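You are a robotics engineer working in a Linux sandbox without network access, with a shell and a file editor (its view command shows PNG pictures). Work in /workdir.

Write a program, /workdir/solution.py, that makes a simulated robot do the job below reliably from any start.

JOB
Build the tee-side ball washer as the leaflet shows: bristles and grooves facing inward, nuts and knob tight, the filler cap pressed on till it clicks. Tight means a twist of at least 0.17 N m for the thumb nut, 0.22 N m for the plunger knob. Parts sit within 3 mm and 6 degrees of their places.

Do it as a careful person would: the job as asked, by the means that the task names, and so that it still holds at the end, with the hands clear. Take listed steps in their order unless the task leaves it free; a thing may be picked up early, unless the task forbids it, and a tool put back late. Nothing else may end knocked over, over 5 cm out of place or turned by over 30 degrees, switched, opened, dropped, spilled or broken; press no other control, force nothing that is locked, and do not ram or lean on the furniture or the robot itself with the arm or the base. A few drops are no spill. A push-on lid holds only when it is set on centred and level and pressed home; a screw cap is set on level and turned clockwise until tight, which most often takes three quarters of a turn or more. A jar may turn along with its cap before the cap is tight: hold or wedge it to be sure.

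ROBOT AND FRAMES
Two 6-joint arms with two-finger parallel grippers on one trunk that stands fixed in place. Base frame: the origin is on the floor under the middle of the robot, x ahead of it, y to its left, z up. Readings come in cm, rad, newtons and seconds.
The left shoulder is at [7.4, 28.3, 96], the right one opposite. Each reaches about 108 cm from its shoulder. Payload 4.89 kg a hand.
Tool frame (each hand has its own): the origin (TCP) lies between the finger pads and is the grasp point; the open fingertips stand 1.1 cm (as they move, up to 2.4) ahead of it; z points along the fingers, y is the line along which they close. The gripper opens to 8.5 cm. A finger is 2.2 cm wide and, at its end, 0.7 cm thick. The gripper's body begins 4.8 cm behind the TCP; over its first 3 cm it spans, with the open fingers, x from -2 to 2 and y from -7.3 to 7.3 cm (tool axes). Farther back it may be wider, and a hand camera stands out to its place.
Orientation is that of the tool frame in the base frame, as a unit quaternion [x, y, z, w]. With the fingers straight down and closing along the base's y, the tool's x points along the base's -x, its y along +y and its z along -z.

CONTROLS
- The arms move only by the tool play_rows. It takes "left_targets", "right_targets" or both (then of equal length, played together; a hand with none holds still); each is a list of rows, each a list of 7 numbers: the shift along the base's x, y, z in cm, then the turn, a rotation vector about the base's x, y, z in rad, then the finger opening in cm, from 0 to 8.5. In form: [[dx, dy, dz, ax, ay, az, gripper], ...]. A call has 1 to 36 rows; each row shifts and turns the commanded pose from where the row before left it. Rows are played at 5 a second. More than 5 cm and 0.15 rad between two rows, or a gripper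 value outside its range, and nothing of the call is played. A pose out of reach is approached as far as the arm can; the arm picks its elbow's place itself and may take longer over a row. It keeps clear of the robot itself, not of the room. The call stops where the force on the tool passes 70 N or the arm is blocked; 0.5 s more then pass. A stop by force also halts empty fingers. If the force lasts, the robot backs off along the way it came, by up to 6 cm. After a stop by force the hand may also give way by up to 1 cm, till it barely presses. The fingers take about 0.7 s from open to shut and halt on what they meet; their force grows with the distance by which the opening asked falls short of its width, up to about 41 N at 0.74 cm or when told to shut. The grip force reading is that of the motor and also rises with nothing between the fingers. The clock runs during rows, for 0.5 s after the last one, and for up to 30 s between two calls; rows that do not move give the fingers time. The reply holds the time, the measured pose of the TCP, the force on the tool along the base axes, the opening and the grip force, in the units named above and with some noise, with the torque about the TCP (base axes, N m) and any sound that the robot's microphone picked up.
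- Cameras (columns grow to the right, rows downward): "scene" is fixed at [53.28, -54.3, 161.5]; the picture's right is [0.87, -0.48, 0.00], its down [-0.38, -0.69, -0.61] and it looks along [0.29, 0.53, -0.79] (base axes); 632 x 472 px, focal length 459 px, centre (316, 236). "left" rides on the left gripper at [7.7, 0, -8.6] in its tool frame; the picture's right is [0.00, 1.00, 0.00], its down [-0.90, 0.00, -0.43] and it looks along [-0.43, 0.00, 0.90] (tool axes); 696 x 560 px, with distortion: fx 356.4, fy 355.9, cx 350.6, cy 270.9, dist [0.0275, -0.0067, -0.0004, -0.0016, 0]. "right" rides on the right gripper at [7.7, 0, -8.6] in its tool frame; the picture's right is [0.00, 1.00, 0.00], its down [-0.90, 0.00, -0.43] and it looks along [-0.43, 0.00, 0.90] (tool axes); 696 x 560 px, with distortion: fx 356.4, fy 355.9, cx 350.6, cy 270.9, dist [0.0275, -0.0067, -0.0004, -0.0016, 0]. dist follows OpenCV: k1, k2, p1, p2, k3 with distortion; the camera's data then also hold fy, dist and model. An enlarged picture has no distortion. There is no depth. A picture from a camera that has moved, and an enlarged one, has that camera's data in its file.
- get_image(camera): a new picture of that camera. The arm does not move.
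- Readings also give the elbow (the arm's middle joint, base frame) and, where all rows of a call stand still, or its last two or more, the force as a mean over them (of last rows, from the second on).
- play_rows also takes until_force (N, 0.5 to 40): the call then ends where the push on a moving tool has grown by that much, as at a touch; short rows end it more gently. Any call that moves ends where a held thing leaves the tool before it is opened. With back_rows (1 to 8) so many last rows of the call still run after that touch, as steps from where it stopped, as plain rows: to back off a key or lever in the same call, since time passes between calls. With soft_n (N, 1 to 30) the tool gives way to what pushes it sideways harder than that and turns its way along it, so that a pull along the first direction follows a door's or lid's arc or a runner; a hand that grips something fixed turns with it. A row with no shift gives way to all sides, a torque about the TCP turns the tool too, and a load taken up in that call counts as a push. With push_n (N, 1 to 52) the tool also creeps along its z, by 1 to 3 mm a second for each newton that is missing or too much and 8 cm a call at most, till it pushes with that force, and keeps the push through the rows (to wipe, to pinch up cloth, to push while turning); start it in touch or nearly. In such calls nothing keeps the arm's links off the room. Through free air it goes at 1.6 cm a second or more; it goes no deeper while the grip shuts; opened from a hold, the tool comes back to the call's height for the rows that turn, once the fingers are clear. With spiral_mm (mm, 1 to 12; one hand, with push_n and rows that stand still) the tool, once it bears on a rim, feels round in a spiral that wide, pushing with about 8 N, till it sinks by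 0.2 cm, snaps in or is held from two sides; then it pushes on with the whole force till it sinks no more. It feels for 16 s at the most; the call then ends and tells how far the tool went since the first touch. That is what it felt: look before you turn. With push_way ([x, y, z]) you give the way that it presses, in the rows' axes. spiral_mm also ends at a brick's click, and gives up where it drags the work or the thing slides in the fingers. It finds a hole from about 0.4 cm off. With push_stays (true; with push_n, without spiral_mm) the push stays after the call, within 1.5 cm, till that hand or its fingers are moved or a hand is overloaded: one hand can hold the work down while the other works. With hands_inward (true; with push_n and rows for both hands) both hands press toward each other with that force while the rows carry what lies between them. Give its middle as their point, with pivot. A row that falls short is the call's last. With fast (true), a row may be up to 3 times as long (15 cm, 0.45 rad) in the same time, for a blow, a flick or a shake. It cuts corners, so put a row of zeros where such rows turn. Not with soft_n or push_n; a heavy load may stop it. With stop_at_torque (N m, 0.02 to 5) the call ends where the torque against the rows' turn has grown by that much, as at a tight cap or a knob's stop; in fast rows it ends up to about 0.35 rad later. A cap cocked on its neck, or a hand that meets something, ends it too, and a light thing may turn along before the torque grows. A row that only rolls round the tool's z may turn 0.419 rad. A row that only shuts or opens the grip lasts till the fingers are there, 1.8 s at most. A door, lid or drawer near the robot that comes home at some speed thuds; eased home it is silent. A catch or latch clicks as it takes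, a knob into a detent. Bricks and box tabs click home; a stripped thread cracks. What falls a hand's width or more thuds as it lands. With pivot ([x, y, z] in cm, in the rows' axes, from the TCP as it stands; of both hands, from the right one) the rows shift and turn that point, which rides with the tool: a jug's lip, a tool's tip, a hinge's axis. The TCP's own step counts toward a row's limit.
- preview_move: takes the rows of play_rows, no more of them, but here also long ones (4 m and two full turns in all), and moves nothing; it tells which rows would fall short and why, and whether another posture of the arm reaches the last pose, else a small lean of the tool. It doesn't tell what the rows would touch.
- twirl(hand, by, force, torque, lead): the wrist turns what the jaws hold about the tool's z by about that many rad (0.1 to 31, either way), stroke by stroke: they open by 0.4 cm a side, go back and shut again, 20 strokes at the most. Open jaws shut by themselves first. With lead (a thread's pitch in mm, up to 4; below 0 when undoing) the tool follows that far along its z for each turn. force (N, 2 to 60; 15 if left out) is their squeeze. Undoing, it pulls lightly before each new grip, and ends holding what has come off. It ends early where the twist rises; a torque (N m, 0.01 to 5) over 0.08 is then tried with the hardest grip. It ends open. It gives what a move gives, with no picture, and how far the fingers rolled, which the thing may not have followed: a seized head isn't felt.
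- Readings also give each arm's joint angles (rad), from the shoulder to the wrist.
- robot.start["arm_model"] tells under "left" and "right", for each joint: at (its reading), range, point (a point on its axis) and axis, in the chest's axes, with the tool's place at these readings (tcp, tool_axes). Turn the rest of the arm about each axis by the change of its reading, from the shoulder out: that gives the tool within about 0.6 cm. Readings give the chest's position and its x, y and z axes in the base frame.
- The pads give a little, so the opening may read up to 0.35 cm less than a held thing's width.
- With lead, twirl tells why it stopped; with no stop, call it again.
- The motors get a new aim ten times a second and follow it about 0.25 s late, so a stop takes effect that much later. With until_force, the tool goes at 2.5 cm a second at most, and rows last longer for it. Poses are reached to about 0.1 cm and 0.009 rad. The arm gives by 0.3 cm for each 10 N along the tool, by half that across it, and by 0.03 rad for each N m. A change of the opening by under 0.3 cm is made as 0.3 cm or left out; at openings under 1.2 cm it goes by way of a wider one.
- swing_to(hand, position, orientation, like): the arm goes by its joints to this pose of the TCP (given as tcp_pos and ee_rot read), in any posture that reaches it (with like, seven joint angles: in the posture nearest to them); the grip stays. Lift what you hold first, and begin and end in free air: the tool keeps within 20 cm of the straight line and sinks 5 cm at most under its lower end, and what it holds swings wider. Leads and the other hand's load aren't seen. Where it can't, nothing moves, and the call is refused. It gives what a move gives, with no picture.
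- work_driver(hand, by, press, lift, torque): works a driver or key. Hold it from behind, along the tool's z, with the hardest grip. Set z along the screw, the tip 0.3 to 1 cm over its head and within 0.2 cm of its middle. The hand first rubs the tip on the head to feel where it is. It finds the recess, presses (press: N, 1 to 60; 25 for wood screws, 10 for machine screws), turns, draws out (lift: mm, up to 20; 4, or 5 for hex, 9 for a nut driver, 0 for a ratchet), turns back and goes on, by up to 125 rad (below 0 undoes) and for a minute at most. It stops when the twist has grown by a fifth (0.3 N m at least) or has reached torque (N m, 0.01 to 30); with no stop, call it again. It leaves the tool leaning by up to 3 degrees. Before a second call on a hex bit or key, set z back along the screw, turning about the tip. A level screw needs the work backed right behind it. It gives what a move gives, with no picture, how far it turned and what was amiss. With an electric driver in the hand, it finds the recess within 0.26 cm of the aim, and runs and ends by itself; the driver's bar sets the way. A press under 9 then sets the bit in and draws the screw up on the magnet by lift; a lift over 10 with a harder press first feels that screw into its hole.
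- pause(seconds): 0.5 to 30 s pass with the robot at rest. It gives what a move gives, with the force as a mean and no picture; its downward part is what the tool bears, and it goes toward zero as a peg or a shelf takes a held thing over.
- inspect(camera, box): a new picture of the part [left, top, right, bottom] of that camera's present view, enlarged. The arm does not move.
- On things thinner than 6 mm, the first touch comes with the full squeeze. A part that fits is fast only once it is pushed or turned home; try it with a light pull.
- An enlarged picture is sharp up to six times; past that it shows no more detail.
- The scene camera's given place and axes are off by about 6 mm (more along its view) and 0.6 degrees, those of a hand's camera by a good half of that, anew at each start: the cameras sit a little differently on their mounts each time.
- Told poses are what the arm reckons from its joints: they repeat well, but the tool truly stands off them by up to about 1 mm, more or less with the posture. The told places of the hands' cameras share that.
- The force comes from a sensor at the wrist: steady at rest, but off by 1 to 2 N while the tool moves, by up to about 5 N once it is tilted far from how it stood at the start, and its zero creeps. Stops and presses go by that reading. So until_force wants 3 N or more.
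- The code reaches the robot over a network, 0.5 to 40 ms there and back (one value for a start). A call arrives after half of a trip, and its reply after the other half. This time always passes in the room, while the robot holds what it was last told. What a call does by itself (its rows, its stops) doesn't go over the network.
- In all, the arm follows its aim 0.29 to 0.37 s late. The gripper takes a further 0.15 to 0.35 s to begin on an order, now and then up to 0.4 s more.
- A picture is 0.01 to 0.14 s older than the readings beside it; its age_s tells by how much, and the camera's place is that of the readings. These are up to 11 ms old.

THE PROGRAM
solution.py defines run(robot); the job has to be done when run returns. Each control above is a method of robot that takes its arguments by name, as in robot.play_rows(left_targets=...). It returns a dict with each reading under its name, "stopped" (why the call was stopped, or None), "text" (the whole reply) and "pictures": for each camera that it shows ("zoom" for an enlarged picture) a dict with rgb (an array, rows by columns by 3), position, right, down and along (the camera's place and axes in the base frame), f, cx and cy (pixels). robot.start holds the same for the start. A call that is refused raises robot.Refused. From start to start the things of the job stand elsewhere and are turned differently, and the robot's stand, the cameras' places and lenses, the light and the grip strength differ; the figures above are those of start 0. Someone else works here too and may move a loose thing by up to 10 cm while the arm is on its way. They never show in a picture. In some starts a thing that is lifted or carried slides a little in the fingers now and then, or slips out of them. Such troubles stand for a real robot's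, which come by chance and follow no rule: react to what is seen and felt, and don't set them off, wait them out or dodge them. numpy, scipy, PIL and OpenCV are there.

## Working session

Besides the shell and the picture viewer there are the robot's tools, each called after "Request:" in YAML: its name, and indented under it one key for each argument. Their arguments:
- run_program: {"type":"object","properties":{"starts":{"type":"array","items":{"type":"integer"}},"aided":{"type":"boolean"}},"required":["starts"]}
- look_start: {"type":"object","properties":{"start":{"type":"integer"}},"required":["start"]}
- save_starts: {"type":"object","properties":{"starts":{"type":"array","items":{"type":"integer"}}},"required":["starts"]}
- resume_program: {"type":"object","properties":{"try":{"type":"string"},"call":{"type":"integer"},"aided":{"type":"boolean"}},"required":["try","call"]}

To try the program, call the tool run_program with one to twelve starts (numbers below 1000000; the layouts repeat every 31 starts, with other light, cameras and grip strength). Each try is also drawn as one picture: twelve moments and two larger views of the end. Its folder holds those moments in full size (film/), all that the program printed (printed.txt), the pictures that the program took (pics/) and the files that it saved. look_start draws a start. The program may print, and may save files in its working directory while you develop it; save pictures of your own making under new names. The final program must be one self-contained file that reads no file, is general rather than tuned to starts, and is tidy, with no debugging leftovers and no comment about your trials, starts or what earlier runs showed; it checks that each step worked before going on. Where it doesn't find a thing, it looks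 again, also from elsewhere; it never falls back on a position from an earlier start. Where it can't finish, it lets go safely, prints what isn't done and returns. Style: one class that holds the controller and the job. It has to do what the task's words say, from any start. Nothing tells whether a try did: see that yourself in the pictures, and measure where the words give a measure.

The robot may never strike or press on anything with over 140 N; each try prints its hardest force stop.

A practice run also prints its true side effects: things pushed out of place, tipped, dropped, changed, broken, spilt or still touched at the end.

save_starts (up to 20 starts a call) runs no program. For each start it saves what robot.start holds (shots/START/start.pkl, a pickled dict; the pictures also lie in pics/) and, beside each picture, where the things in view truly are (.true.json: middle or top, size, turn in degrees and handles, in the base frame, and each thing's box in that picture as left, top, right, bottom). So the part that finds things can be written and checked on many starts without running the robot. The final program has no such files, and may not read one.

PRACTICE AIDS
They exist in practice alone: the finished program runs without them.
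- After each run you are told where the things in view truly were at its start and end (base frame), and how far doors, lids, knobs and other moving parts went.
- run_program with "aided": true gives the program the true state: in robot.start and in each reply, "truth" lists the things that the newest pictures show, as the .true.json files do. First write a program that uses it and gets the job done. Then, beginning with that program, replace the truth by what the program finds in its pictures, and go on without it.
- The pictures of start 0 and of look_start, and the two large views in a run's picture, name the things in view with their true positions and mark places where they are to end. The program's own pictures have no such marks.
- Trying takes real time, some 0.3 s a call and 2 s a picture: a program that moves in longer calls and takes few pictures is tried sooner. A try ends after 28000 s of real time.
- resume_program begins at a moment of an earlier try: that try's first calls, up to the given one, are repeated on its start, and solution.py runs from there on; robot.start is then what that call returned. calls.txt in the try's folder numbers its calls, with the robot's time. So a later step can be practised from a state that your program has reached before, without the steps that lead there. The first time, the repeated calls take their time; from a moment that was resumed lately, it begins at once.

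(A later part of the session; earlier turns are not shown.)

```bash
cd /workdir && cat src/b_vision.py src/c_find.py
```

```text
# ---------------------------------------------------------------- pictures

ON_BENCH = (1, 1, 1e-4, 1e-5, 1e-5, 0.1)        # the spread of a thing that stands level on the bench
SWELL = 0.012                                   # how far outlines may seem to lie outside or inside
FINE = (0.25, 0.15, 0.1, 0.07, 0.05, 0.04)      # how far from the model an edge is sought, round by round


def make_view(picture, mount):
    """A picture with its camera; mount.error is that camera's correction."""
    axes = np.array([picture['right'], picture['down'], picture['along']], float).T
    levels = [np.asarray(picture['rgb'], np.float32)]
    for _ in range(4):
        levels.append(cv2.pyrDown(levels[-1]))
    return Record(levels=levels, told=pose(picture['position'], Rotation.from_matrix(axes).as_matrix()),
                  mount=mount, f=np.array([picture['f'], picture.get('fy', picture['f'])], float),
                  centre=np.array([picture['cx'], picture['cy']]) - 0.5,
                  size=np.array(levels[0].shape[1::-1]), hidden=[], colours=None)


def camera_of(view):
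    return view.told @ view.mount.error


def project(view, points):
    C = camera_of(view)
    q = (np.asarray(points, float) - C[:3, 3]) @ C[:3, :3]
    return q[..., :2] / np.maximum(q[..., 2:], 0.1) * view.f + view.centre


def rays(view, pixels):
    n = (np.asarray(pixels, float) - view.centre) / view.f
    return unit(np.concatenate([n, np.ones_like(n[..., :1])], -1) @ camera_of(view)[:3, :3].T)


def at_height(view, pixels, z):
    eye, d = camera_of(view)[:3, 3], rays(view, pixels)
    return eye + d * (z - eye[2]) / np.minimum(d[..., 2:], -1e-3)


def sample(image, pixels):
    pixels = np.asarray(pixels, np.float32)
    return cv2.remap(image, pixels[..., 0], pixels[..., 1], cv2.INTER_LINEAR, borderMode=cv2.BORDER_REPLICATE)


def in_picture(view, pixels, border=3):
    return ((pixels > border) & (pixels < view.size - 1 - border)).all(-1)


def screened(points, eye, bodies):
    """Which points are hidden from the eye by the bodies: (solids, pose, margin) each."""
    hidden = np.zeros(len(points), bool)
    for solids, T, margin in bodies:
        start = (points - T[:3, 3]) @ T[:3, :3]
        way = (eye - T[:3, 3]) @ T[:3, :3] - start
        along = unit(way)
        for solid in solids:
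            to = solid.middle - start
            aside = (to * to).sum(1) - np.maximum((to * along).sum(1), 0) ** 2
            near = np.flatnonzero((aside < (solid.radius + margin) ** 2) & ~hidden)
            if len(near):
                outside = start[near] @ solid.planes[:, :3].T + solid.planes[:, 3] - margin
                rate = way[near] @ solid.planes[:, :3].T
                cut = -outside / np.where(abs(rate) < 1e-9, 1e-9, rate)
                enter = np.where(rate <= -1e-9, cut, 0).max(1).clip(0)
                leave = np.where(rate > -1e-9, cut, 1).min(1).clip(None, 1)
                hidden[near[enter < leave]] = True
    return hidden


def visible_edges(view, kind, T, others):
    """The model's edge samples that show in a view, and which of them are outlines."""
    shape, eye = MODELS[kind], camera_of(view)[:3, 3]
    edges = shape.edges
    to_eye = apply(inverse(T), eye) - edges[:, 0]
    front_1, front_2 = (to_eye * edges[:, 2]).sum(1) > 0, (to_eye * edges[:, 3]).sum(1) > 0
    outline = front_1 != front_2
    keep = outline | (front_1 & ((edges[:, 2] * edges[:, 3]).sum(1) < 0.6))
    edges, outline = edges[keep], outline[keep]
    points = apply(T, edges[:, 0])
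    keep = in_picture(view, project(view, points))
    bodies = [(shape.solids, T, -0.025)] + view.hidden + [(MODELS[o.kind].solids, o.pose, 0.03) for o in others]
    keep[keep] = ~screened(points[keep], eye, bodies)
    return edges[keep], outline[keep]


def find_edges(view, points, directions, reach):
    """The strongest near edge across each sample: its pixel, its normal and its strength."""
    pixels = project(view, points)
    along = unit(project(view, points + 0.01 * directions) - pixels)
    normal = along[:, ::-1] * (-1, 1)
    scale = view.f[0] / np.linalg.norm(points.mean(0) - camera_of(view)[:3, 3])
    reach = max(reach * scale, 2.0)
    octave = int(np.clip(np.log2(reach / 4), 0, 4))
    step = 0.5 * 2 ** octave
    count = int(reach / step) + 4
    across = np.arange(-count, count + 1) * step
    line = pixels[:, None] + across[None, :, None] * normal[:, None]
    profile = sum(sample(view.levels[octave], (line + k * step * along[:, None]) / 2 ** octave)
                  for k in (-3, 0, 3)) / 3
    slope = np.linalg.norm(gaussian_filter1d(profile, 1.4, axis=1, order=1), axis=2)
    peak = np.zeros_like(slope, bool)
    peak[:, 1:-1] = (slope[:, 1:-1] >= slope[:, :-2]) & (slope[:, 1:-1] > slope[:, 2:])
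    merit = np.sqrt(slope) * peak * np.exp(-0.5 * (across / reach) ** 2) * (abs(across) <= reach)
    best, rows = merit.argmax(1).clip(1, len(across) - 2), np.arange(len(points))
    a, b, c = (slope[rows, best + k] for k in (-1, 0, 1))
    offset = across[best] + step * np.clip(0.5 * (a - c) / (a - 2 * b + c - 1e-9), -1, 1)
    return pixels + offset[:, None] * normal, along, b * (merit[rows, best] > 0), 1 / scale


def fit(views, kind, T, spread, reaches, others=(), axes=np.eye(3), pivot=None, mount=None):
    """Fits a model's edges to the views.

    spread tells how far the pose may be off: three shifts and three turns, in the given axes and about
    the pivot. With a mount, that camera's correction is fitted too. The result has the pose, the share
    of the model's edges that were found, and their number.
    """
    T = T.copy()
    centre = MODELS[kind].middle if pivot is None else apply(inverse(T), pivot)
    stiffness = 1 / np.square(np.r_[spread, SWELL, [0.4] * 3, [0.008] * 3][:13 if mount else 7])
    gone = np.zeros(len(stiffness))
    for reach in reaches:
        about, slopes, gaps, noise, strong, chosen = apply(T, centre), [], [], [], [], []
        for view in views:
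            edges, outline = visible_edges(view, kind, T, others)
            if reach > 0.08:
                edges, outline = edges[outline], outline[outline]
            if len(edges) < 4:
                continue
            points, C = apply(T, edges[:, 0]), camera_of(view)
            pixels, along, strength, pixel_size = find_edges(view, points, edges[:, 1] @ T[:3, :3].T, reach)
            normal = unit(np.cross(rays(view, pixels), rays(view, pixels + along)))
            outward = np.sign(((edges[:, 2] + edges[:, 3]) @ T[:3, :3].T * normal).sum(1)) * outline
            slope = [normal @ axes, np.cross(points - about, normal) @ axes, outward[:, None]]
            if mount:
                slope += [-normal @ C[:3, :3], -np.cross(points - C[:3, 3], normal) @ C[:3, :3]]
            slopes.append(np.hstack(slope))
            gaps.append(((points - C[:3, 3]) * normal).sum(1))
            noise.append(np.full(len(points), 0.012 + 0.5 * pixel_size))
            strong.append(strength > 1.3)
            chosen.append(outline)
        if not slopes:
            return Record(pose=T, found=0.0, count=0, gap=1.0, evidence=0.0, creases=0.0)
        slopes, gaps, noise, strong, chosen = map(np.concatenate, (slopes, gaps, noise, strong, chosen))
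        width, step = np.maximum(noise, reach / 4), np.zeros(len(gone))
        for _ in range(8):
            weight = strong * np.where(chosen, 1, 0.5) / (width ** 2 + (gaps + slopes @ step) ** 2) / 4
            step = -np.linalg.solve((slopes.T * weight) @ slopes + np.diag(stiffness),
                                    (slopes.T * weight) @ gaps + stiffness * gone)
        gone += step
        gone[6] = 0
        T = shifted(turned(T, axes @ step[3:6], about), axes @ step[:3])
        if mount:
            mount.error = mount.error @ pose(step[7:10], step[10:])
    left = abs(gaps + slopes @ step)
    hit = strong & (left < 1.6 * noise)
    return Record(pose=T, found=float(hit[chosen].mean()) if chosen.any() else 0.0, count=int(chosen.sum()),
                  evidence=float((np.where(chosen, 1, 0.5) * (hit - 0.5)).sum() / len(views) / 60),
                  creases=float(hit[~chosen].mean()) if (~chosen).any() else 0.0,
                  gap=float(np.median(left[strong])) if strong.any() else 1.0)


# ---------------------------------------------------------------- finding things

BENCH_COLOUR = np.array([78.0, 92.0, 112.0])


def ramp(value, start, end):
    return np.clip((value - start) / (end - start), 0, 1)


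def bench_colour(view):
    """The colour that the bench has in a wide view."""
    grid = np.stack(np.meshgrid(np.arange(64.0, 100), np.arange(-45.0, 50), BENCH), -1).reshape(-1, 3)
    pixels = project(view, grid)
    colours = sample(view.levels[1], pixels[in_picture(view, pixels)][None] / 2)[0]
    colour = np.median(colours, 0)
    for _ in range(3):
        off = np.log((colours + 8) / (colour + 8))
        colour = np.median(colours[np.ptp(off, axis=1) < np.percentile(np.ptp(off, axis=1), 60)], 0)
    return colour


def colours_of(view):
    """For each colour, how much each pixel has of it."""
    if view.colours is None:
        image = cv2.GaussianBlur(view.levels[0], (0, 0), 0.9) * (BENCH_COLOUR / view.mount.bench) + 8
        r, g, b = np.log(image).astype(np.float32).transpose(2, 0, 1)
        red, blue, light = r - g, b - (r + g) / 2, np.maximum(np.maximum(r, g), b) - np.float32(np.log(120))
        green = ramp(red + 0.65 * blue, -0.1, -0.2) * ramp(blue, -0.35, -0.2) * ramp(red, -0.15, -0.25)
        scarlet = ramp(red + 0.3 * blue, 0.17, 0.3)
        warm = ramp(blue, 0.02, -0.1) * (1 - scarlet) * (1 - green)
        gold = np.maximum(ramp(red + 0.33 * blue, -0.01, -0.07) * ramp(blue, -0.08, -0.2), ramp(blue, -0.55, -0.75))
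        plain = (1 - green) * (1 - scarlet) * (1 - warm)
        black = plain * ramp(light + 3 * blue, 0.12, -0.18) * ramp(light, -0.15, -0.35)
        white = (1 - green) * (1 - scarlet) * ramp(light - 2 * blue.clip(0), 0.0, 0.2) * ramp(blue, -0.2, -0.1) \
            * ramp(red, 0.07, 0.02)
        deep_blue = ramp(blue, 0.38, 0.5)
        view.colours = dict(green=green, red=scarlet, brass=warm * gold, yellow=warm * gold, black=black,
                            wood=warm * (1 - gold) * (1 - white), white=white, blue=deep_blue,
                            bench=plain * (1 - black) * (1 - white) * (1 - deep_blue) * ramp(blue, 0.08, 0.14))
    return view.colours


def paint(canvas, to_pixels, solids, T):
    for solid in solids:
        outline = cv2.convexHull((to_pixels(apply(T, solid.corners)) * 16).astype(np.int32))
        cv2.fillConvexPoly(canvas, outline, 1, cv2.LINE_8, 4)
    return canvas


def blocked(view, others=()):
    """The pixels that the fingers or the other things take up."""
    canvas = np.zeros(view.size[::-1], np.uint8)
    for solids, T, _ in view.hidden + [(MODELS[o.kind].solids, o.pose, 0) for o in others]:
        if (apply(inverse(camera_of(view)) @ T, solids[0].corners)[:, 2] > 0.5).all():
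            paint(canvas, lambda points: project(view, points).clip(-2000, 2000), solids, T)
    return cv2.dilate(canvas, np.ones((3, 3))) > 0


def contrast_template(mask, rim):
    """Weights that give the mean inside a mask less the mean in a band around it."""
    band = cv2.dilate(mask, cv2.getStructuringElement(cv2.MORPH_ELLIPSE, (2 * rim + 1,) * 2)) - mask
    return (mask / max(mask.sum(), 1) - band / max(band.sum(), 1)).astype(np.float32)


CELL, CORNER, CELLS = 0.2, np.array([48.0, -80.0]), (380, 800)      # the plan: rows along x, columns along y


def cell_place(cells):
    return CORNER + CELL * np.asarray(cells, float)


def place_cell(points):
    return ((np.asarray(points)[..., :2] - CORNER) / CELL).round().astype(int).clip(0, np.array(CELLS) - 1)


def plan_map(views, colour, z, others=()):
    """The bench from above: how much of a colour the views see at height z."""
    total, count = np.zeros(CELLS, np.float32), np.zeros(CELLS, np.float32)
    for view in views:
        C = camera_of(view)
        lens = np.array([[view.f[0], 0, view.centre[0]], [0, view.f[1], view.centre[1]], [0, 0, 1]])
        H = lens @ C[:3, :3].T @ np.array([CELL * Y, CELL * X, (*CORNER, z) - C[:3, 3]]).T
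        free = (~blocked(view, others)).astype(np.float32)
        layers = np.dstack([colours_of(view)[colour] * free, free])
        layers = cv2.warpPerspective(layers.astype(np.float32), H, CELLS[::-1],
                                     flags=cv2.INTER_LINEAR | cv2.WARP_INVERSE_MAP)
        total += layers[..., 0]
        count += layers[..., 1]
    return total / np.maximum(count, 0.5)


def largest_region(mask):
    """The convex hull of the largest patch of a mask, as a mask."""
    contours = cv2.findContours(mask.astype(np.uint8), cv2.RETR_EXTERNAL, cv2.CHAIN_APPROX_SIMPLE)[0]
    region = np.zeros(mask.shape, np.uint8)
    if contours:
        cv2.fillConvexPoly(region, cv2.convexHull(max(contours, key=cv2.contourArea)), 1)
    return region > 0


def morph(mask, operation, size):
    shape = cv2.getStructuringElement(cv2.MORPH_ELLIPSE, (int(size / CELL) | 1,) * 2)
    return cv2.morphologyEx(mask.astype(np.uint8), operation, shape) > 0


def surroundings(views, others):
    """The usable bench top, and points on what stays put: the leaflet and the low wooden stands."""
    plain = plan_map(views, 'bench', BENCH, others) > 0.7
    (x0, y0), (x1, y1) = place_cell((68, -45)), place_cell((100, 50))
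    rows = np.flatnonzero(morph(plain[:, y0:y1].mean(1, keepdims=True) > 0.3, cv2.MORPH_OPEN, 2.0))
    columns = np.flatnonzero(morph(plain[x0:x1].mean(0, keepdims=True) > 0.7, cv2.MORPH_OPEN, 2.0))
    bench = np.zeros(CELLS, bool)
    bench[rows.min(initial=x0):rows.max(initial=x1), columns.min(initial=y0):columns.max(initial=y1)] = True
    white = (plan_map(views, 'white', BENCH, others) > 0.45) & bench
    white[:place_cell((92, 0))[0]] = False
    leaflet = largest_region(morph(white, cv2.MORPH_CLOSE, 2.0))
    columns = np.flatnonzero(leaflet.any(0))[::4]
    foot = ring(cell_place(np.c_[leaflet.argmax(0)[columns], columns]), BENCH)
    bench &= ~np.maximum.accumulate(leaflet, 0)
    wood = (plan_map(views, 'wood', BENCH + 1, others) > 0.55) & morph(bench, cv2.MORPH_ERODE, 1.5)
    wood = morph(wood, cv2.MORPH_OPEN, 0.6)
    count, labels = cv2.connectedComponents(wood.astype(np.uint8))
    wood &= (np.bincount(labels.ravel(), minlength=count) * CELL ** 2 > 2.0)[labels]
    board = largest_region(morph(wood, cv2.MORPH_OPEN, 4.0))
    if board.any():
        corners = cv2.boxPoints(cv2.minAreaRect(cv2.findNonZero(board.astype(np.uint8))))
        board = cv2.fillConvexPoly(np.zeros(CELLS, np.uint8), corners.round().astype(np.int32), 1) > 0
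    cloud = [foot + (0.3 * h, 0, h) for h in np.arange(0, 32.0, 0.8)]
    for mask, height in ((board, 1.0), (wood & ~morph(board, cv2.MORPH_DILATE, 1.5), 1.2)):
        cells = np.argwhere(mask)
        rim = ~morph(mask, cv2.MORPH_ERODE, 0.6)[mask]
        cloud.append(ring(cell_place(cells[rim | (cells % 2 == 0).all(1)]), BENCH + height))
        cloud.append(ring(cell_place(cells[rim]), BENCH + height / 2))
    return Record(top=bench, cloud=np.concatenate(cloud))


def coloured(kind):
    return [solid for solid in MODELS[kind].solids if solid.colour == PARTS[kind].colour]


def resting(kind, rotation, at):
    """The pose of a thing that lies on the bench, turned so, with its middle over a place."""
    shape = MODELS[kind]
    T = pose(turn=rotation[:3, :3])
    return shifted(T, np.r_[at[:2] - apply(T, shape.middle)[:2], BENCH - apply(T, shape.corners)[:, 2].min()])


def sightings(views, kind, area, others=()):
    """Likely poses of a kind of thing in the wide views, each with a score, the best first."""
    part, shape = PARTS[kind], MODELS[kind]
    plan = plan_map(views, part.colour, BENCH + part.seen_at, others)
    size = int((shape.radius + 1.5) / CELL)
    best, poses, which = np.full(CELLS, -1, np.float32), [], np.zeros(CELLS, int)
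    for degrees in [0] if part.round else range(0, 360 if kind == 'rack' else 180, 6):
        poses.append(resting(kind, level(0, 0, 0, degrees) @ part.rests[0], np.zeros(2)))
        tops = [s for s in coloured(kind) if apply(poses[-1], s.corners)[:, 2].max() > BENCH + part.seen_at - 1.5]
        mask = paint(np.zeros((2 * size + 1,) * 2, np.uint8), lambda p: p[:, 1::-1] / CELL + size, tops, poses[-1])
        score = cv2.filter2D(plan, -1, contrast_template(mask, 4))
        which[score > best], best = len(poses) - 1, np.maximum(best, score)
    best[~area] = -1
    found = []
    while len(found) < 8 and best.max() > 0.15:
        cell = np.unravel_index(best.argmax(), CELLS)
        found.append((float(best[cell]), shifted(poses[which[cell]], (*cell_place(cell), 0))))
        cv2.circle(best, (int(cell[1]), int(cell[0])), int(min(4, 1.6 * np.median(shape.half)) / CELL), -1, -1)
    return found


def silhouette_search(views, kind, near, slack, rotations, heights, others):
    """For each rotation, the pose near a place at which the thing's outline best fits its colour."""
    shape, solids = MODELS[kind], coloured(kind)
    cell = max(shape.radius / 28, 0.07)
    rim = max(2, int(0.45 / cell))
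    size = int(1.25 * shape.radius / cell) + rim + 1
    span = np.arange(-slack, slack + 1e-6, max(cell, slack / 14))
    grid = np.stack(np.meshgrid(near[0] + span, near[1] + span, heights), -1).reshape(-1, 3)
    middle, crops = grid.mean(0), []
    for view in views:
        centre = project(view, middle)
        scale = cell * view.f[0] / (apply(inverse(camera_of(view)), middle)[2])
        if scale <= 0 or not in_picture(view, centre, -10):
            continue
        shifts = ((project(view, grid) - centre) / scale).round().astype(int)
        reach = abs(shifts).max()
        amount = np.where(blocked(view, others), 0.4, colours_of(view)[PARTS[kind].colour]).astype(np.float32)
        warp = np.c_[np.eye(2) * scale, centre - (size + reach) * scale]
        crop = cv2.warpAffine(cv2.GaussianBlur(amount, (0, 0), 0.4 * scale), warp, (2 * (size + reach) + 1,) * 2,
                              flags=cv2.INTER_LINEAR | cv2.WARP_INVERSE_MAP, borderValue=0.4)
        crops.append((view, centre, scale, crop, shifts + reach))
    found = []
    for R in rotations if crops else ():
        T, score = shifted(R, middle - apply(R, shape.middle)), 0
        for view, centre, scale, crop, shifts in crops:
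            mask = paint(np.zeros((2 * size + 1,) * 2, np.uint8),
                         lambda p: (project(view, p) - centre) / scale + size, solids, T)
            match = cv2.matchTemplate(crop, contrast_template(mask, rim), cv2.TM_CCORR)
            score = score + match[shifts[:, 1], shifts[:, 0]] / len(crops)
        bottom = grid[:, 2] - middle[2] + apply(T, shape.corners)[:, 2].min()
        score = score - 0.5 * (BENCH - 0.15 - bottom).clip(0)
        found.append((float(score.max()), shifted(T, grid[score.argmax()] - middle)))
    return sorted(found, key=lambda item: -item[0])


def recognise(views, kind, guess, slack, others, tall=False, quick=False):
    """The pose of a loose thing near a guess, from two or more views; None if it isn't there."""
    part, shape = PARTS[kind], MODELS[kind]
    near = apply(guess, shape.middle)
    turns = [level(0, 0, 0, degrees) for degrees in range(0, 360, 15 if part.round else 5)]
    flat = [turn @ rest for rest in part.rests for turn in turns]
    leaning = [turn @ lean @ rest for rest in part.rests for lean in part.leans for turn in turns]
    results = []

    def refine(T, overlap, tilt, reaches):
        result = fit(views, kind, T, (0.5, 0.5, 0.5, tilt, tilt, 0.15), reaches + FINE, others)
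        sunk = max(0.0, BENCH - 0.08 - apply(result.pose, shape.corners)[:, 2].min())
        result.merit = result.evidence - sunk + 0.3 * overlap + 0.05 * (tilt < 0.01) - 9 * (result.count < 15)
        result.overlap = overlap
        results.append(result)
        return result.pose

    for rotations in [flat] if quick else [flat, leaning]:
        rotations, chosen = distinct(kind, rotations), []
        lift = [apply(resting(kind, R, near), shape.middle)[2] for R in rotations] or [near[2]]
        heights = np.arange(min(lift), max(lift) + (16.0 if tall else 1.3), 0.5 if tall else 0.25)
        for overlap, T in silhouette_search(views, kind, near, slack, rotations, heights, others):
            if overlap > 0.25 and len(chosen) < (1 if quick else 3) and all(apart(kind, T, U) > 12 for _, U in chosen):
                chosen.append((overlap, T))
        for overlap, T in chosen:
            for twin in part.twins:
                start = turned(T, T[:3, :3] @ twin, apply(T, shape.middle))
                refine(start, overlap, 0.15, (0.35,))
                if not quick and any(angle(T[2, :3], rest[2, :3]) < 1 for rest in part.rests):
                    refine(refine(start, overlap, 1e-4, (0.7, 0.5, 0.35)), overlap, 0.15, ())
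        best = max(results, key=lambda result: result.merit, default=None)
        if best and best.found > 0.85 and best.overlap > 0.55:
            break
    return best if best and best.found > 0.6 and best.count >= 15 else None


def settled(kind, T):
    """A measured pose, made exact where the thing lies flat on the bench or on the board."""
    shape = MODELS[kind]
    up = max((*T[:3, :3].T, *-T[:3, :3].T), key=lambda axis: axis[2])
    flat = turned(T, swing(up, Z), apply(T, shape.middle))
    height = apply(flat, shape.corners)[:, 2].min() - BENCH
    if np.radians(angle(up, Z)) * shape.radius < 0.16 and abs(height - round(height)) < 0.22 and height < 1.5:
        return shifted(flat, Z * (round(height) - height))
    return T


def apart(kind, A, B):
    """The angle between two attitudes of a thing, not counting turns that leave its outline alike."""
    part = PARTS[kind]
    twins = [B[:3, :3] @ pose(turn=twin)[:3, :3] for twin in (*part.twins, *part.alike)]
    if part.round:
        return min(angle(A[:3, 2], R[:, 2]) for R in twins)
    return min(np.degrees(np.arccos(np.clip(((A[:3, :3] * R).sum() - 1) / 2, -1, 1))) for R in twins)


def distinct(kind, rotations):
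    """The rotations without those that give the same outline as an earlier one."""
    part, seen, kept = PARTS[kind], set(), []
    for R in rotations:
        forms = [R @ pose(turn=twin) for twin in (*part.twins, *part.alike)]
        keys = [tuple((form[:3, 2:3] if part.round else form[:3, :3]).round(2).ravel() + 0.0) for form in forms]
        if keys[0] not in seen:
            kept.append(R)
        seen.update(keys)
    return kept
```

```bash
cd /workdir && cat src/d_arm.py src/e_plan.py
```

```text
# ---------------------------------------------------------------- arm and gripper

CAMERA = frame((7.6, 0, -8.7), (-0.43, 0, 0.903), (-0.903, 0, -0.43))      # in the tool frame
TOOL_LENGTH, WRIST_LINK, SIDE_STEP = 24.2, 10.0, 13.4
STRETCH, ROLL = 80.6, 2.97                      # limits of shoulder-to-wrist distance and last joint
WIDE = 8.5


def posture(hand, at, z):
    """The wrist of an arm whose tool stands at a place and points along z."""
    wrist = at - TOOL_LENGTH * z
    d = wrist - hand.base
    heading = np.arctan2(d[1], d[0]) + hand.side * np.arcsin(min(1, SIDE_STEP / np.hypot(d[0], d[1])))
    ahead = np.array([np.cos(heading), np.sin(heading), 0])
    link = unit(np.cross(z, np.cross(Z, ahead)))
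    heel = wrist - WRIST_LINK * link
    stretch = np.hypot((heel - hand.base) @ ahead, heel[2] - hand.base[2])
    return Record(wrist=wrist, heel=heel, link=link, ahead=ahead, stretch=stretch)


def roll_of(hand, T):
    link = posture(hand, T[:3, 3], T[:3, 2]).link
    return float(np.arctan2(np.cross(-link, T[:3, 0]) @ T[:3, 2], -link @ T[:3, 0]))


def rolled(hand, at, z, roll):
    """The tool pose at which the last joint stands at roll."""
    link = posture(hand, at, z).link
    return frame(at, z, np.sin(roll) * link - np.cos(roll) * np.cross(z, link))


def reaches(hand, T, spare=0.0):
    return (24 < posture(hand, T[:3, 3], T[:3, 2]).stretch < STRETCH - spare
            and abs(roll_of(hand, T)) < ROLL - 0.03 * spare and T[2, 2] < -0.3)


def fingertip(opening):
    """How far the fingertips stand ahead of the TCP."""
    return float(np.sqrt(5.75 ** 2 - (3.7 - (WIDE - opening) / 2) ** 2) - 3.3)


def gripper_boxes(opening):
    """Rows of x, y and z ranges in the tool frame, and the room that each box wants."""
    tip, inner = fingertip(opening), opening / 2
    rows = [(-2.0, 2.0, -7.3, 7.3, -11.0, -7.0, 0.4), (-2.0, 2.0, -3.8, 3.8, -7.0, -5.2, 0.3),
            (-4.2, 4.2, -4.2, 4.2, -20.0, -10.8, 0.5), (2.0, 10.3, -1.8, 1.8, -12.0, -8.6, 0.5),
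            (-5.7, -2.0, -2.5, 2.5, -12.4, -8.7, 0.5)]
    for x, thick, back, front, room in ((1.1, 0.7, tip - 0.6, tip, 0), (1.1, 1.3, tip - 4.3, tip - 0.6, 0),
                                        (1.9, 3.2, -7.0, tip - 4.0, 0.2)):
        rows += [(-x, x, inner, inner + thick, back, front, room), (-x, x, -inner - thick, -inner, back, front, room)]
    rows = np.array(rows)
    low, high = rows[:, 0:6:2], rows[:, 1:6:2]
    signs = np.array([(x, y, z) for x in (-1, 1) for y in (-1, 1) for z in (-1, 1)])
    middle, half = (low + high) / 2, (high - low) / 2
    return Record(middle=middle, half=half, room=rows[:, 6], corners=middle[:, None] + half[:, None] * signs)


def box_distance(points, middle, half):
    if not len(points):
        return 99.0
    out = abs(points - middle) - half
    return float((np.linalg.norm(out.clip(0), axis=1) + out.max(1).clip(None, 0)).min())


def clearance(hand, T, boxes, cloud, enough=3.0):
    """The room between the hand and the cloud, and between the hand and the bench."""
    corners = apply(T, boxes.corners)
    arm = posture(hand, T[:3, 3], T[:3, 2])
    joints = np.array([arm.wrist, arm.heel])
    over_bench = min((corners[..., 2].min(1) - boxes.room).min(), joints[:, 2].min() - 8) - BENCH
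    high = cloud[cloud[:, 2] > joints[:, 2].min() - 8 - enough]
    room = min([enough] + [box_distance(high, joint, 0) - 8 for joint in joints])
    low, top = corners.min((0, 1)) - enough, corners.max((0, 1)) + enough
    cloud = cloud[cloud[:, 2] > low[2]]
    local = apply(inverse(T), cloud[((cloud > low) & (cloud < top)).all(1)])
    for middle, half, wanted in zip(boxes.middle, boxes.half, boxes.room):
        near = local[abs(local[:, 2] - middle[2]) < half[2] + enough]
        room = min(room, box_distance(near, middle, half) - wanted)
    return room, over_bench


def load_clearance(kind, T, cloud, enough=3.0):
    """The room around a carried thing, the bench included."""
    shape = MODELS[kind]
    bottom = apply(T, shape.corners)[:, 2].min()
    near = apply(inverse(T), cloud[cloud[:, 2] > bottom - enough])
    return min(enough, bottom - BENCH, box_distance(near, shape.middle, shape.half))


def glide(hand, A, B, step=4.6, turn=0.14):
    """Poses from A to B, slower at both ends, with the last joint going the direct way."""
    roll_a, roll_b = roll_of(hand, A), roll_of(hand, B)
    lean = swing(A[:3, 2], B[:3, 2])

    def between(s):
        z = pose(turn=lean * s)[:3, :3] @ A[:3, 2]
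        return rolled(hand, A[:3, 3] + s * (B[:3, 3] - A[:3, 3]), z, roll_a + s * (roll_b - roll_a))

    probes = [between(s) for s in np.linspace(0, 1, 9)]
    fastest = 8 * max(np.linalg.norm(turn_between(a, b)) for a, b in zip(probes, probes[1:]))
    count = int(np.ceil(max(np.linalg.norm(B[:3, 3] - A[:3, 3]) / step, fastest / turn) - 0.02))
    if count <= 0:
        return []
    return [between(s) for s in (np.arange(count) + 0.5) / count] + [B]


def line(A, B, step=1.0, turn=0.1):
    """Evenly spaced poses along the straight way from A to B."""
    shift, rotation = B[:3, 3] - A[:3, 3], turn_between(A, B)
    count = max(1, int(np.ceil(max(np.linalg.norm(shift) / step, np.linalg.norm(rotation) / turn))))
    return [shifted(turned(A, rotation * s, A[:3, 3]), shift * s) for s in np.arange(1, count + 1) / count]


def drawn_in(hand, T):
    """The pose, moved toward the shoulder as far as needed to be within reach."""
    at, z, roll = T[:3, 3].copy(), T[:3, 2], roll_of(hand, T)
    for _ in range(40):
        arm = posture(hand, at, z)
        if arm.stretch < STRETCH:
            break
        at -= 0.7 * arm.ahead
    return rolled(hand, at, z, roll)


# ---------------------------------------------------------------- grasps

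def grasps(kind, T):
    """Tool poses that take a thing from above or aslant, each with its grip and a cost."""
    part, R = PARTS[kind], T[:3, :3]
    for hold in part.grips:
        at, tip = apply(T, hold.at), fingertip(hold.width)
        across = [R @ hold.across]
        if part.round:
            first = unit(np.cross(Z, R[:, 2])) if 3 < angle(R[:, 2], Z) < 177 else R[:, 1]
            across = [pose(turn=R[:, 2] * a)[:3, :3] @ first for a in np.radians(np.arange(0, 180, 15))]
        for y in across:
            if abs(y[2]) > 0.5:
                continue
            down = unit(y * y[2] - Z)
            square = [z for z in (R[:, 2], -R[:, 2]) if z[2] < -0.5 and abs(z @ y) < 0.1]
            slants = [pose(turn=y * a)[:3, :3] @ down for a in np.radians(np.arange(-64, 65, 8))]
            for z in square + [z for z in slants if all(angle(z, other) > 4 for other in square)]:
                G = frame(at, z, y)
                slope, steep = G[2, 0], -z[2]
                height = at[2] - BENCH - 0.07 - abs(y[2]) * (hold.width / 2 + 1.4)
                asides = [0.0]
                if abs(slope) > 0.2:
                    asides.append(np.sign(slope) * max(0.0, 1.1 - min(height, 1.0) / (abs(slope) + steep)))
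                for aside in set(asides):
                    deepest = min(hold.depth, (height - 1.1 * abs(slope) + aside * slope) / steep)
                    for depth in (deepest, deepest - 0.1, deepest - 0.25, deepest - 0.45):
                        if depth < min(0.3 * hold.depth, 0.3):
                            break
                        tool = shifted(G, z * (depth - tip) + G[:3, 0] * aside)
                        cost = hold.cost + angle(z, -Z) / 20 + 2 * (1 - depth / hold.depth) + 0.5 * abs(aside)
                        for half_turn in (0, 180):
                            yield Record(tool=tool @ level(0, 0, 0, half_turn), hold=hold, cost=cost, aside=aside)


def forms(kind, T, step=15):
    """The poses that count as the same as T."""
    part, middle = PARTS[kind], MODELS[kind].middle
    if part.round:
        return [T @ level(0, 0, 0, degrees) for degrees in range(0, 360, step)]
    return [T] + [T @ turned(np.eye(4), turn, middle) for turn in part.alike]


def gripped(kind, T, hold):
    """A thing's pose in the tool frame once the pads have centred and squared it."""
    at, across = apply(T, hold.at), T[:3, :3] @ hold.across
    if PARTS[kind].round:
        across = unit(Y - T[:3, 2] * T[1, 2])
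    return shifted(turned(T, swing(across, Y * np.sign(across[1])), at), -Y * at[1])


def set_down_attitudes(kind, T, across):
    """The attitudes in which a held thing can be set down, each with a cost: upright is best."""
    part, axis = PARTS[kind], T[:3, 2]
    ups = [(rest[2, :3], 0.0) for rest in part.rests[:1]] if part.lean < 50 else []
    ups += [(-up, cost) for up, cost in ups if any(abs(turn[2]) < 0.1 for turn in part.alike)]
    if part.round:
        sideways = unit(np.cross(across, axis))
        sideways = T[:3, :3].T @ sideways * np.sign(sideways[2] + 1e-6)
        rise = part.rests[1][2, 2]
        ups.append((sideways * np.sqrt(1 - rise ** 2) + Z * rise, 6.0 if axis[2] < -0.5 else 12.0))
    ups.append((T[2, :3] if part.lean >= 50 or axis[2] < -0.9 else None, 14.0))
    for up, cost in ups:
        if up is not None:
            yield turned(T, swing(T[:3, :3] @ up, Z), T[:3, 3]), cost


def jaw_room(hand, T, width, cloud, margins=(2.0, 1.2, 0.7)):
    """The best opening for fingers that stand around a thing, and what the lack of room costs; None if too tight."""
    best = None
    for margin in margins:
        opening = min(WIDE, width + margin)
        room, over_bench = clearance(hand, T, gripper_boxes(opening), cloud, 1.0)
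        cost = 6 * max(0.0, 0.5 - room) + 0.4 * (margins[0] - margin)
        if room > 0.1 and over_bench > 0.04 and (best is None or cost < best.cost):
            best = Record(opening=opening, cost=cost)
        if room > 0.5:
            break
    return best


def picks(hands, thing, cloud, further_cost):
    """The best way to take a thing; further_cost plans what follows a grasp, within a budget."""
    best, rise = None, 5.0 if thing.state == 'racked' else 2.5
    for grasp in sorted(grasps(thing.kind, thing.pose), key=lambda grasp: grasp.cost):
        if best and grasp.cost > best.cost - 0.3:
            break
        G = grasp.tool
        for hand in hands:
            if all(reaches(hand, T, 0.4) for T in (G, shifted(G, Z * rise), shifted(G, -5 * G[:3, 2]))):
                in_hand = gripped(thing.kind, inverse(G) @ thing.pose, grasp.hold)
                cost = grasp.cost + 0.15 * abs(roll_of(hand, G))
                further = further_cost(hand, in_hand, grasp, best.cost - 0.1 - cost if best else 99)
                jaws = further and jaw_room(hand, G, grasp.hold.width, cloud)
                if jaws and (best is None or cost + further.cost + jaws.cost < best.cost):
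                    best = Record(hand=hand, tool=G, hold=grasp.hold, opening=jaws.opening, rise=rise,
                                  cost=cost + further.cost + jaws.cost, then=further)
    return best


def placing(hand, kind, in_hand, hold, seat, cloud, budget=99):
    """The best way to put a held part on its seat: the part's pose, and the height at which to let go."""
    part, best = PARTS[kind], None
    above = BENCH + part.entry - seat[2, 3] + 2.5
    for form in forms(kind, seat):
        P = form @ inverse(in_hand)
        lean = angle(P[:3, 2], -Z)
        if lean > part.lean + 4:
            continue
        cost = lean / 12 + 0.3 * abs(roll_of(hand, P))
        if cost > budget or not reaches(hand, shifted(P, Z * above), 0.2):
            continue
        for height in np.arange(0, part.drop + 0.01, 0.25):
            jaws = jaw_room(hand, shifted(P, Z * height), hold.width, cloud, (0.7,))
            if jaws and cost + jaws.cost + height < budget:
                budget = cost + jaws.cost + height
                best = Record(seat=form, height=height, cost=budget)
            if cost + height > budget - 0.25:
                break
    return best


def parking(hand, kind, in_hand, hold, T, spots, cloud, budget=99):
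    """The best way to set a held thing, now at T, down on one of the spots."""
    best = None
    for attitude, attitude_cost in set_down_attitudes(kind, T, (T @ inverse(in_hand))[:3, 1]):
        P = resting(kind, attitude, hand.base) @ inverse(in_hand)
        lift = max(0.0, 0.08 - clearance(hand, P, gripper_boxes(hold.width), cloud[:0])[1])
        if P[2, 2] > -0.35 or lift > 1.0:
            continue
        rests = [resting(kind, level(0, 0, 0, degrees) @ attitude, np.zeros(2)) for degrees in range(0, 360, 30)]
        for spot, spot_cost in spots:
            least = attitude_cost + spot_cost + 4 * lift
            if least > budget - 0.2:
                break
            if np.linalg.norm(spot - hand.base[:2]) > 89 + 20 * np.hypot(*P[:2, 2]):
                continue
            for rest in (shifted(rest, (*spot, 0)) for rest in rests):
                tool = shifted(rest, Z * lift) @ inverse(in_hand)
                cost = least + 0.2 * abs(roll_of(hand, tool))
                if cost < budget and reaches(hand, shifted(tool, Z * 5), 1.0):
                    jaws = jaw_room(hand, tool, hold.width, cloud, (1.2,))
                    if jaws and jaws.cost < 0.5:
                        best, budget = Record(rest=rest, lift=lift, cost=cost), cost
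    return best


def footprint(T, to, margin):
    """The part of the bench that the tub sweeps when it is drawn to a place, with a margin at that end."""
    start, end = (apply(T, ring(oblong(7.5 + m, 6.0 + m, 1.0 + m), 0))[:, :2] for m in (0.6, margin))
    way = to - T[:2, 3]
    cells = place_cell(np.r_[start + unit(way) * 1.2, end + way])[:, ::-1]
    return cv2.fillConvexPoly(np.zeros(CELLS, np.uint8), cv2.convexHull(cells.astype(np.int32)), 1) > 0
```

```bash
cd /workdir && cat src/m_core.py
```

```text
class Washer:
    """The controller and the job."""

    def __init__(self, robot):
        self.robot = robot
        self.reading = robot.start
        chest = pose(robot.start['chest position'], np.array(robot.start['chest axes'], float).T)
        self.hands = []
        for name, side in (('left', 1), ('right', -1)):
            lens = robot.start['pictures'][name]
            self.hands.append(Record(
                name=name, side=side, base=apply(chest, robot.start['arm_model'][name]['point'][0]),
                opening=WIDE, held=None, mount=Record(error=np.eye(4), bench=None), f=lens['f'],
                centre=np.array([lens['cx'], lens['cy']]), size=np.array(np.shape(lens['rgb'])[1::-1])))
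        self.left, self.right = self.hands
        self.things = []                        # each with a kind, a pose and a state
        self.tub = self.block = None
        self.bench = Record(top=np.ones(CELLS, bool), cloud=np.zeros((0, 3)))
        self.misses = []                        # places where a close look found nothing
        self.surveys = self.clicks = 0
        self.covered = False

    # ------------------------------------------------------------ moving

    def read(self, hand, what):
        return np.array(self.reading[f'{hand.name}_{what}'], float)

    def tool(self, hand):
        return pose(self.read(hand, 'tcp_pos'), Rotation.from_quat(self.read(hand, 'ee_rot')).as_matrix())

    def rows(self, hand, poses):
        poses = [self.tool(hand), *poses]
        return [[*map(float, b[:3, 3] - a[:3, 3]), *map(float, turn_between(a, b)), float(hand.opening)]
                for a, b in zip(poses, poses[1:])]

    def send(self, rows, **options):
        """Plays the rows of one or both hands; tells why they stopped, or None."""
        count = max(map(len, rows.values()))
        rows = {f'{name}_targets': r + [[0] * 6 + r[-1][6:]] * (count - len(r)) for name, r in rows.items()}
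        for first in range(0, count, 36):
            self.reading = self.robot.play_rows(**{k: r[first:first + 36] for k, r in rows.items()}, **options)
            self.clicks += any(sound in str(self.reading.get('heard')) for sound in ('snap', 'click'))
            if self.reading['stopped']:
                return self.reading['stopped']
        return None

    def play(self, hand, poses, opening=None, **options):
        if opening is not None:
            hand.opening = float(np.clip(opening, 0, WIDE))
        return self.send({hand.name: self.rows(hand, poses or [self.tool(hand)])}, **options)

    def move(self, hand, poses, opening=None, **options):
        """Plays a move that has to run to its end."""
        stopped = self.play(hand, poses, opening, **options)
        if stopped:
            raise RuntimeError(stopped)

    def cloud(self, without=()):
        """Points on everything that stands on the bench."""
        return np.concatenate([self.bench.cloud] + [apply(thing.pose, MODELS[thing.kind].cloud)
                                                    for thing in self.others(*without)])

    def others(self, *without):
        return [thing for thing in self.things if thing.state != 'held' and not any(thing is w for w in without)]

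    def room(self, hand, T, boxes, cloud):
        """The room that the hand and its load have at a pose."""
        room = min(clearance(hand, T, boxes, cloud))
        if hand.held:
            room = min(room, load_clearance(hand.held.kind, T @ hand.held.in_hand, cloud))
        return room

    def route(self, hand, goal, opening):
        """Poses that lead to a goal over everything that stands in the way."""
        start, cloud = self.tool(hand), self.cloud()
        boxes = gripper_boxes(hand.held.hold.width if hand.held else max(opening, hand.opening))
        ends = [(T[:3, 3], self.room(hand, T, boxes, cloud)) for T in (start, goal)]

        def free(T):
            wanted = min([2.2] + [room - 0.15 + 0.25 * np.linalg.norm(T[:2, 3] - at[:2]) for at, room in ends])
            return reaches(hand, T, -0.5) and self.room(hand, T, boxes, cloud) >= wanted

        for height in [0, *np.arange(min(start[2, 3], goal[2, 3]) + 3, 124, 3.0)]:
            corners = [start, *(drawn_in(hand, shifted(T, Z * (height - T[2, 3])))
                                for T in (start, goal) if T[2, 3] < height), goal]
            legs = list(zip(corners, corners[1:]))
            if all(free(T) for a, b in legs for T in glide(hand, a, b, 2.0, 0.12)[:-1]):
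                return [T for a, b in legs for T in glide(hand, a, b)]
        raise RuntimeError(f'the {hand.name} hand has no free way')

    def travel(self, hand, goal, opening=None):
        """Takes a hand to a pose, once the other one is out of its way."""
        other = self.right if hand is self.left else self.left
        if self.tool(other)[1, 3] * other.side < 44 or self.tool(other)[0, 3] > 56:
            self.park(other)
        self.go(hand, goal, opening)

    def go(self, hand, goal, opening=None):
        opening = hand.opening if opening is None or hand.held else opening
        self.move(hand, self.route(hand, goal, opening) + [goal], opening)
        if np.linalg.norm(self.tool(hand)[:3, 3] - goal[:3, 3]) > 1.0:
            raise RuntimeError(f'the {hand.name} hand fell short')

    def park(self, hand):
        roll = np.clip(roll_of(hand, self.tool(hand)), -2.0, 2.0)
        self.go(hand, rolled(hand, np.array([46.0, 47.0 * hand.side, 108.0]), -Z, roll))

    # ------------------------------------------------------------ looking

    def look(self, hand, at=None, radius=None):
        """A picture without distortion: of the whole view, or enlarged around a place."""
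        T, half = self.tool(hand), hand.size / 2
        middle = half
        if at is not None:
            q = apply(inverse(T @ CAMERA), at)
            half = half * np.clip(hand.f * radius * np.linalg.norm(q) / max(q[2], 1) ** 2 / half[1], 1 / 6, 1)
            middle = np.clip(q[:2] / max(q[2], 1) * hand.f + hand.centre, half, hand.size - half)
        box = [int(round(v)) for v in (*(middle - half), *(middle + half))]
        view = make_view(self.robot.inspect(camera=hand.name, box=box)['pictures']['zoom'], hand.mount)
        fingers = gripper_boxes(float(self.read(hand, 'opening'))).corners[5:]
        view.hidden = [([convex(corners) for corners in fingers], T, 0.06)]
        if hand.held:
            view.hidden.append((MODELS[hand.held.kind].solids, T @ hand.held.in_hand, 0.06))
        return view

    def viewpoint(self, hand, at, distance, unlike=(), roll=None, slant=0.0, without=()):
        """A tool pose from which the camera sees a place, from another side than the given eyes."""
        now, cloud, boxes = self.tool(hand), self.cloud(), gripper_boxes(WIDE)
        wish, keen = (roll_of(hand, now), 0.8) if roll is None else (roll, 5.0)
        outward = unit((at - hand.base) * (1, 1, 0))
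        options = []
        for lean in np.radians((0, 16, 32, 46, 58, -16)):
            z = unit(outward * np.sin(lean) - Z * np.cos(lean) + slant * np.cross(Z, outward))
            for turn in (np.clip(wish, -2.8, 2.8), *np.linspace(-2.8, 2.8, 9)):
                R = rolled(hand, at - z * 10, z, turn)[:3, :3]
                for aside in (0, -0.38, 0.38):
                    ray = R @ unit(np.array([-0.25, aside, 1]))
                    for far in (1, 1.35, 1.8):
                        T = pose(at - ray * distance * far - R @ CAMERA[:3, 3], R)
                        alike = sum(max(0, 36 - angle(ray, at - eye)) / 4 for eye in unlike)
                        options.append(((angle(ray, -Z) / 25) ** 2 + keen * abs(turn - wish) + alike + 4 * (far - 1)
                                        + abs(lean) + np.linalg.norm(T[:3, 3] - now[:3, 3]) / 40, T))
        bodies = [(MODELS[o.kind].solids, o.pose, 0.8) for o in self.others(*without) if o.state != 'loose']
        usable = []
        for _, T in sorted(options, key=lambda option: option[0]):
            if reaches(hand, T, 1.0) and T[2, 3] > BENCH + 8 and self.room(hand, T, boxes, cloud) > 2.2:
                if not screened(at[None] + Z, (T @ CAMERA)[:3, 3], bodies)[0]:
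                    return T
                usable.append(T)
        if not usable:
            raise RuntimeError(f'the {hand.name} camera cannot get near enough')
        return usable[0]

    def close_views(self, hand, at, radius, count=2, without=()):
        views = []
        for _ in range(count):
            eyes = [view.told[:3, 3] for view in views]
            self.travel(hand, self.viewpoint(hand, at, 17 + 0.7 * radius, eyes, without=without), WIDE)
            views.append(self.look(hand, at, radius))
        return views

    def wide_views(self):
        """Four pictures of the whole bench; each further survey takes them from elsewhere."""
        x, slant, shift = ((69, 0.05, 0), (66, 0.12, -6), (73, 0.0, 6))[self.surveys % 3]
        self.surveys += 1
        views = []
        for places in ((44, -16), (15, -45)):
            rows = {}
            for hand, y in zip(self.hands, places):
                goal = frame((x, y + shift, 121), (slant, 0, -1), Y)
                way, hand.opening = self.route(hand, goal, WIDE), hand.opening if hand.held else WIDE
                rows[hand.name] = self.rows(hand, way + [goal])
            self.send(rows)
            views += [self.look(hand) for hand in self.hands]
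        for k, hand in enumerate(self.hands):
            hand.mount.bench = np.mean([bench_colour(view) for view in views[k::2]], 0)
        return views

    def add(self, kind, T, state):
        self.things.append(Record(kind=kind, pose=T, state=state, seat=None))
        return self.things[-1]

    def forget(self, thing):
        self.things = [other for other in self.things if other is not thing]

    def standing(self, views, kind, others=(), least=0.4):
        """The pose of the tub or the brush block, which stand level on the bench; None if it isn't seen."""
        shape, starts = MODELS[kind], []
        turns = [level(0, 0, 0, degrees) for degrees in range(0, 360 // len(PARTS[kind].twins), 5)]
        for _, T in sightings(views, kind, self.bench.top, others)[:2]:
            starts += silhouette_search(views, kind, apply(T, shape.middle), 4.0, turns, [BENCH + shape.middle[2]],
                                        others)
        chosen = []
        for _, T in sorted(starts, key=lambda start: -start[0]):
            if len(chosen) < 4 and all(apart(kind, T, other) > 18 or np.linalg.norm(T[:3, 3] - other[:3, 3]) > 3
                                       for other in chosen):
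                chosen.append(T)
        results = [fit(views, kind, T @ pose(turn=twin), ON_BENCH, (1.0, 0.8, 0.6, 0.4, 0.3, 0.2), others)
                   for T in chosen for twin in PARTS[kind].twins]
        best = max(results, key=lambda result: result.evidence, default=None)
        return best.pose if best and best.found > least else None

    @staticmethod
    def carry(stand, riders, T):
        for thing in riders:
            thing.pose = T @ inverse(stand.pose) @ thing.pose
        stand.pose = T

    def set_tub(self, T):
        self.carry(self.tub, [thing for thing in self.things if thing.state == 'fitted'], T)

    def calibrate(self, hand):
        """Finds how the hand's camera truly sits, from views of the tub all round."""
        at, views = apply(self.tub.pose, (0, 0, FLANGE + 0.5)), []
        for distance, roll, slant in ((21, -2.4, 0), (30, -1.2, 0.5), (21, 0, -0.5), (30, 1.2, 0.5), (21, 2.4, 0)):
            eyes = [view.told[:3, 3] for view in views[-1:]]
            self.travel(hand, self.viewpoint(hand, at, distance, eyes, roll, slant * hand.side, [self.tub]), WIDE)
            views.append(self.look(hand, at, 9.5))
        start, results = self.standing(views, 'tub', self.others(self.tub), 0), []
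        for twin in () if start is None else PARTS['tub'].twins:
            hand.mount.error, before = hand.mount.error.copy(), hand.mount.error
            results.append(fit(views, 'tub', start @ pose(turn=twin), ON_BENCH,
                               (1.0, 0.7, 0.5, 0.35, 0.25, 0.15, 0.1, 0.07, 0.05, 0.04, 0.04),
                               self.others(self.tub), mount=hand.mount))
            results[-1].error, hand.mount.error = hand.mount.error, before
        best = max(results, key=lambda result: result.found, default=None)
        if best is None or best.found < 0.6:
            raise RuntimeError('the tub does not show clearly')
        hand.mount.error = best.error
        self.set_tub(best.pose)
        return best

    def take_stock(self, views):
        """Finds the loose parts in the wide views."""
        self.things = [thing for thing in self.things if thing.state != 'loose']
        self.bench = surroundings(views, self.others())
        area = morph(self.bench.top, cv2.MORPH_ERODE, 1.0)
        for kind in ('cover', 'gasket', 'paddle', 'strip', 'rail', 'knob', 'bumper', 'cap', 'nut'):
            wanted = sum(k == kind for k, _ in STEPS) - sum(thing.kind == kind for thing in self.things)
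            if wanted <= 0:
                continue
            ranked, others = [], self.others()
            for score, T in sightings(views, kind, area, others)[:wanted + 2]:
                result = recognise(views, kind, T, 0.8, others, quick=True)
                at = apply(T, MODELS[kind].middle)
                score -= 0.2 * sum(k == kind and np.linalg.norm((at - p)[:2]) < 1.5 for k, p in self.misses)
                ranked.append((score + 0.5 * result.overlap, result.pose) if result else (score, T))
            for score, T in sorted(ranked, key=lambda item: -item[0])[:wanted]:
                if score > 0.25:
                    self.add(kind, T, 'loose')

    def nearer_hand(self, at):
        return min(self.hands, key=lambda hand: np.linalg.norm((at - hand.base)[:2]) - 6 * (hand is self.right))

    def locate(self, thing):
        """Measures a loose thing from near by; tells whether it is there."""
        shape = MODELS[thing.kind]
        at = apply(thing.pose, shape.middle)
        views = self.close_views(self.nearer_hand(at), at, shape.radius + 2.5, without=[thing])
        result = recognise(views, thing.kind, thing.pose, 1.6, self.others(thing))
        if result:
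            thing.pose = settled(thing.kind, result.pose)
        return result

    def find(self, kind):
        """A thing of this kind that is still to be fitted, with its pose measured."""
        for _ in range(4):
            for thing in [t for t in self.things if t.kind == kind and t.state in ('racked', 'loose')]:
                if thing.state == 'racked' or self.locate(thing):
                    return thing
                self.misses.append((kind, apply(thing.pose, MODELS[kind].middle)))
                self.forget(thing)
            self.take_stock(self.wide_views())
        raise RuntimeError(f'the {PARTS[kind].name} is not to be seen')

    def get_bearings(self):
        """Finds the tub and the brush block, sets the cameras right and finds the other parts."""
        for _ in range(3):
            views = self.wide_views()
            tub = self.standing(views, 'tub')
            rack = None if tub is None else self.standing(views, 'rack', [Record(kind='tub', pose=tub)])
            if rack is not None:
                break
        else:
            raise RuntimeError('the tub or the brush block is not to be seen')
        self.things = []
        self.tub = self.add('tub', tub, 'standing')
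        self.block = block = self.add('rack', rack, 'standing')
        self.bench = surroundings(views, self.others())
        for hand in self.hands[::-1]:
            self.calibrate(hand)
        at = apply(rack, (0, 0, 9))
        close = self.close_views(self.nearer_hand(at), at, 14, without=[block])
        rack = fit(close, 'rack', rack, ON_BENCH, (0.8, 0.6, 0.4, 0.3, 0.2, 0.12), [self.tub]).pose
        block.kind, block.pose = 'block', rack
        for kind, T in RACKED:
            self.add(kind, rack @ T, 'racked')
        self.take_stock(views)
```

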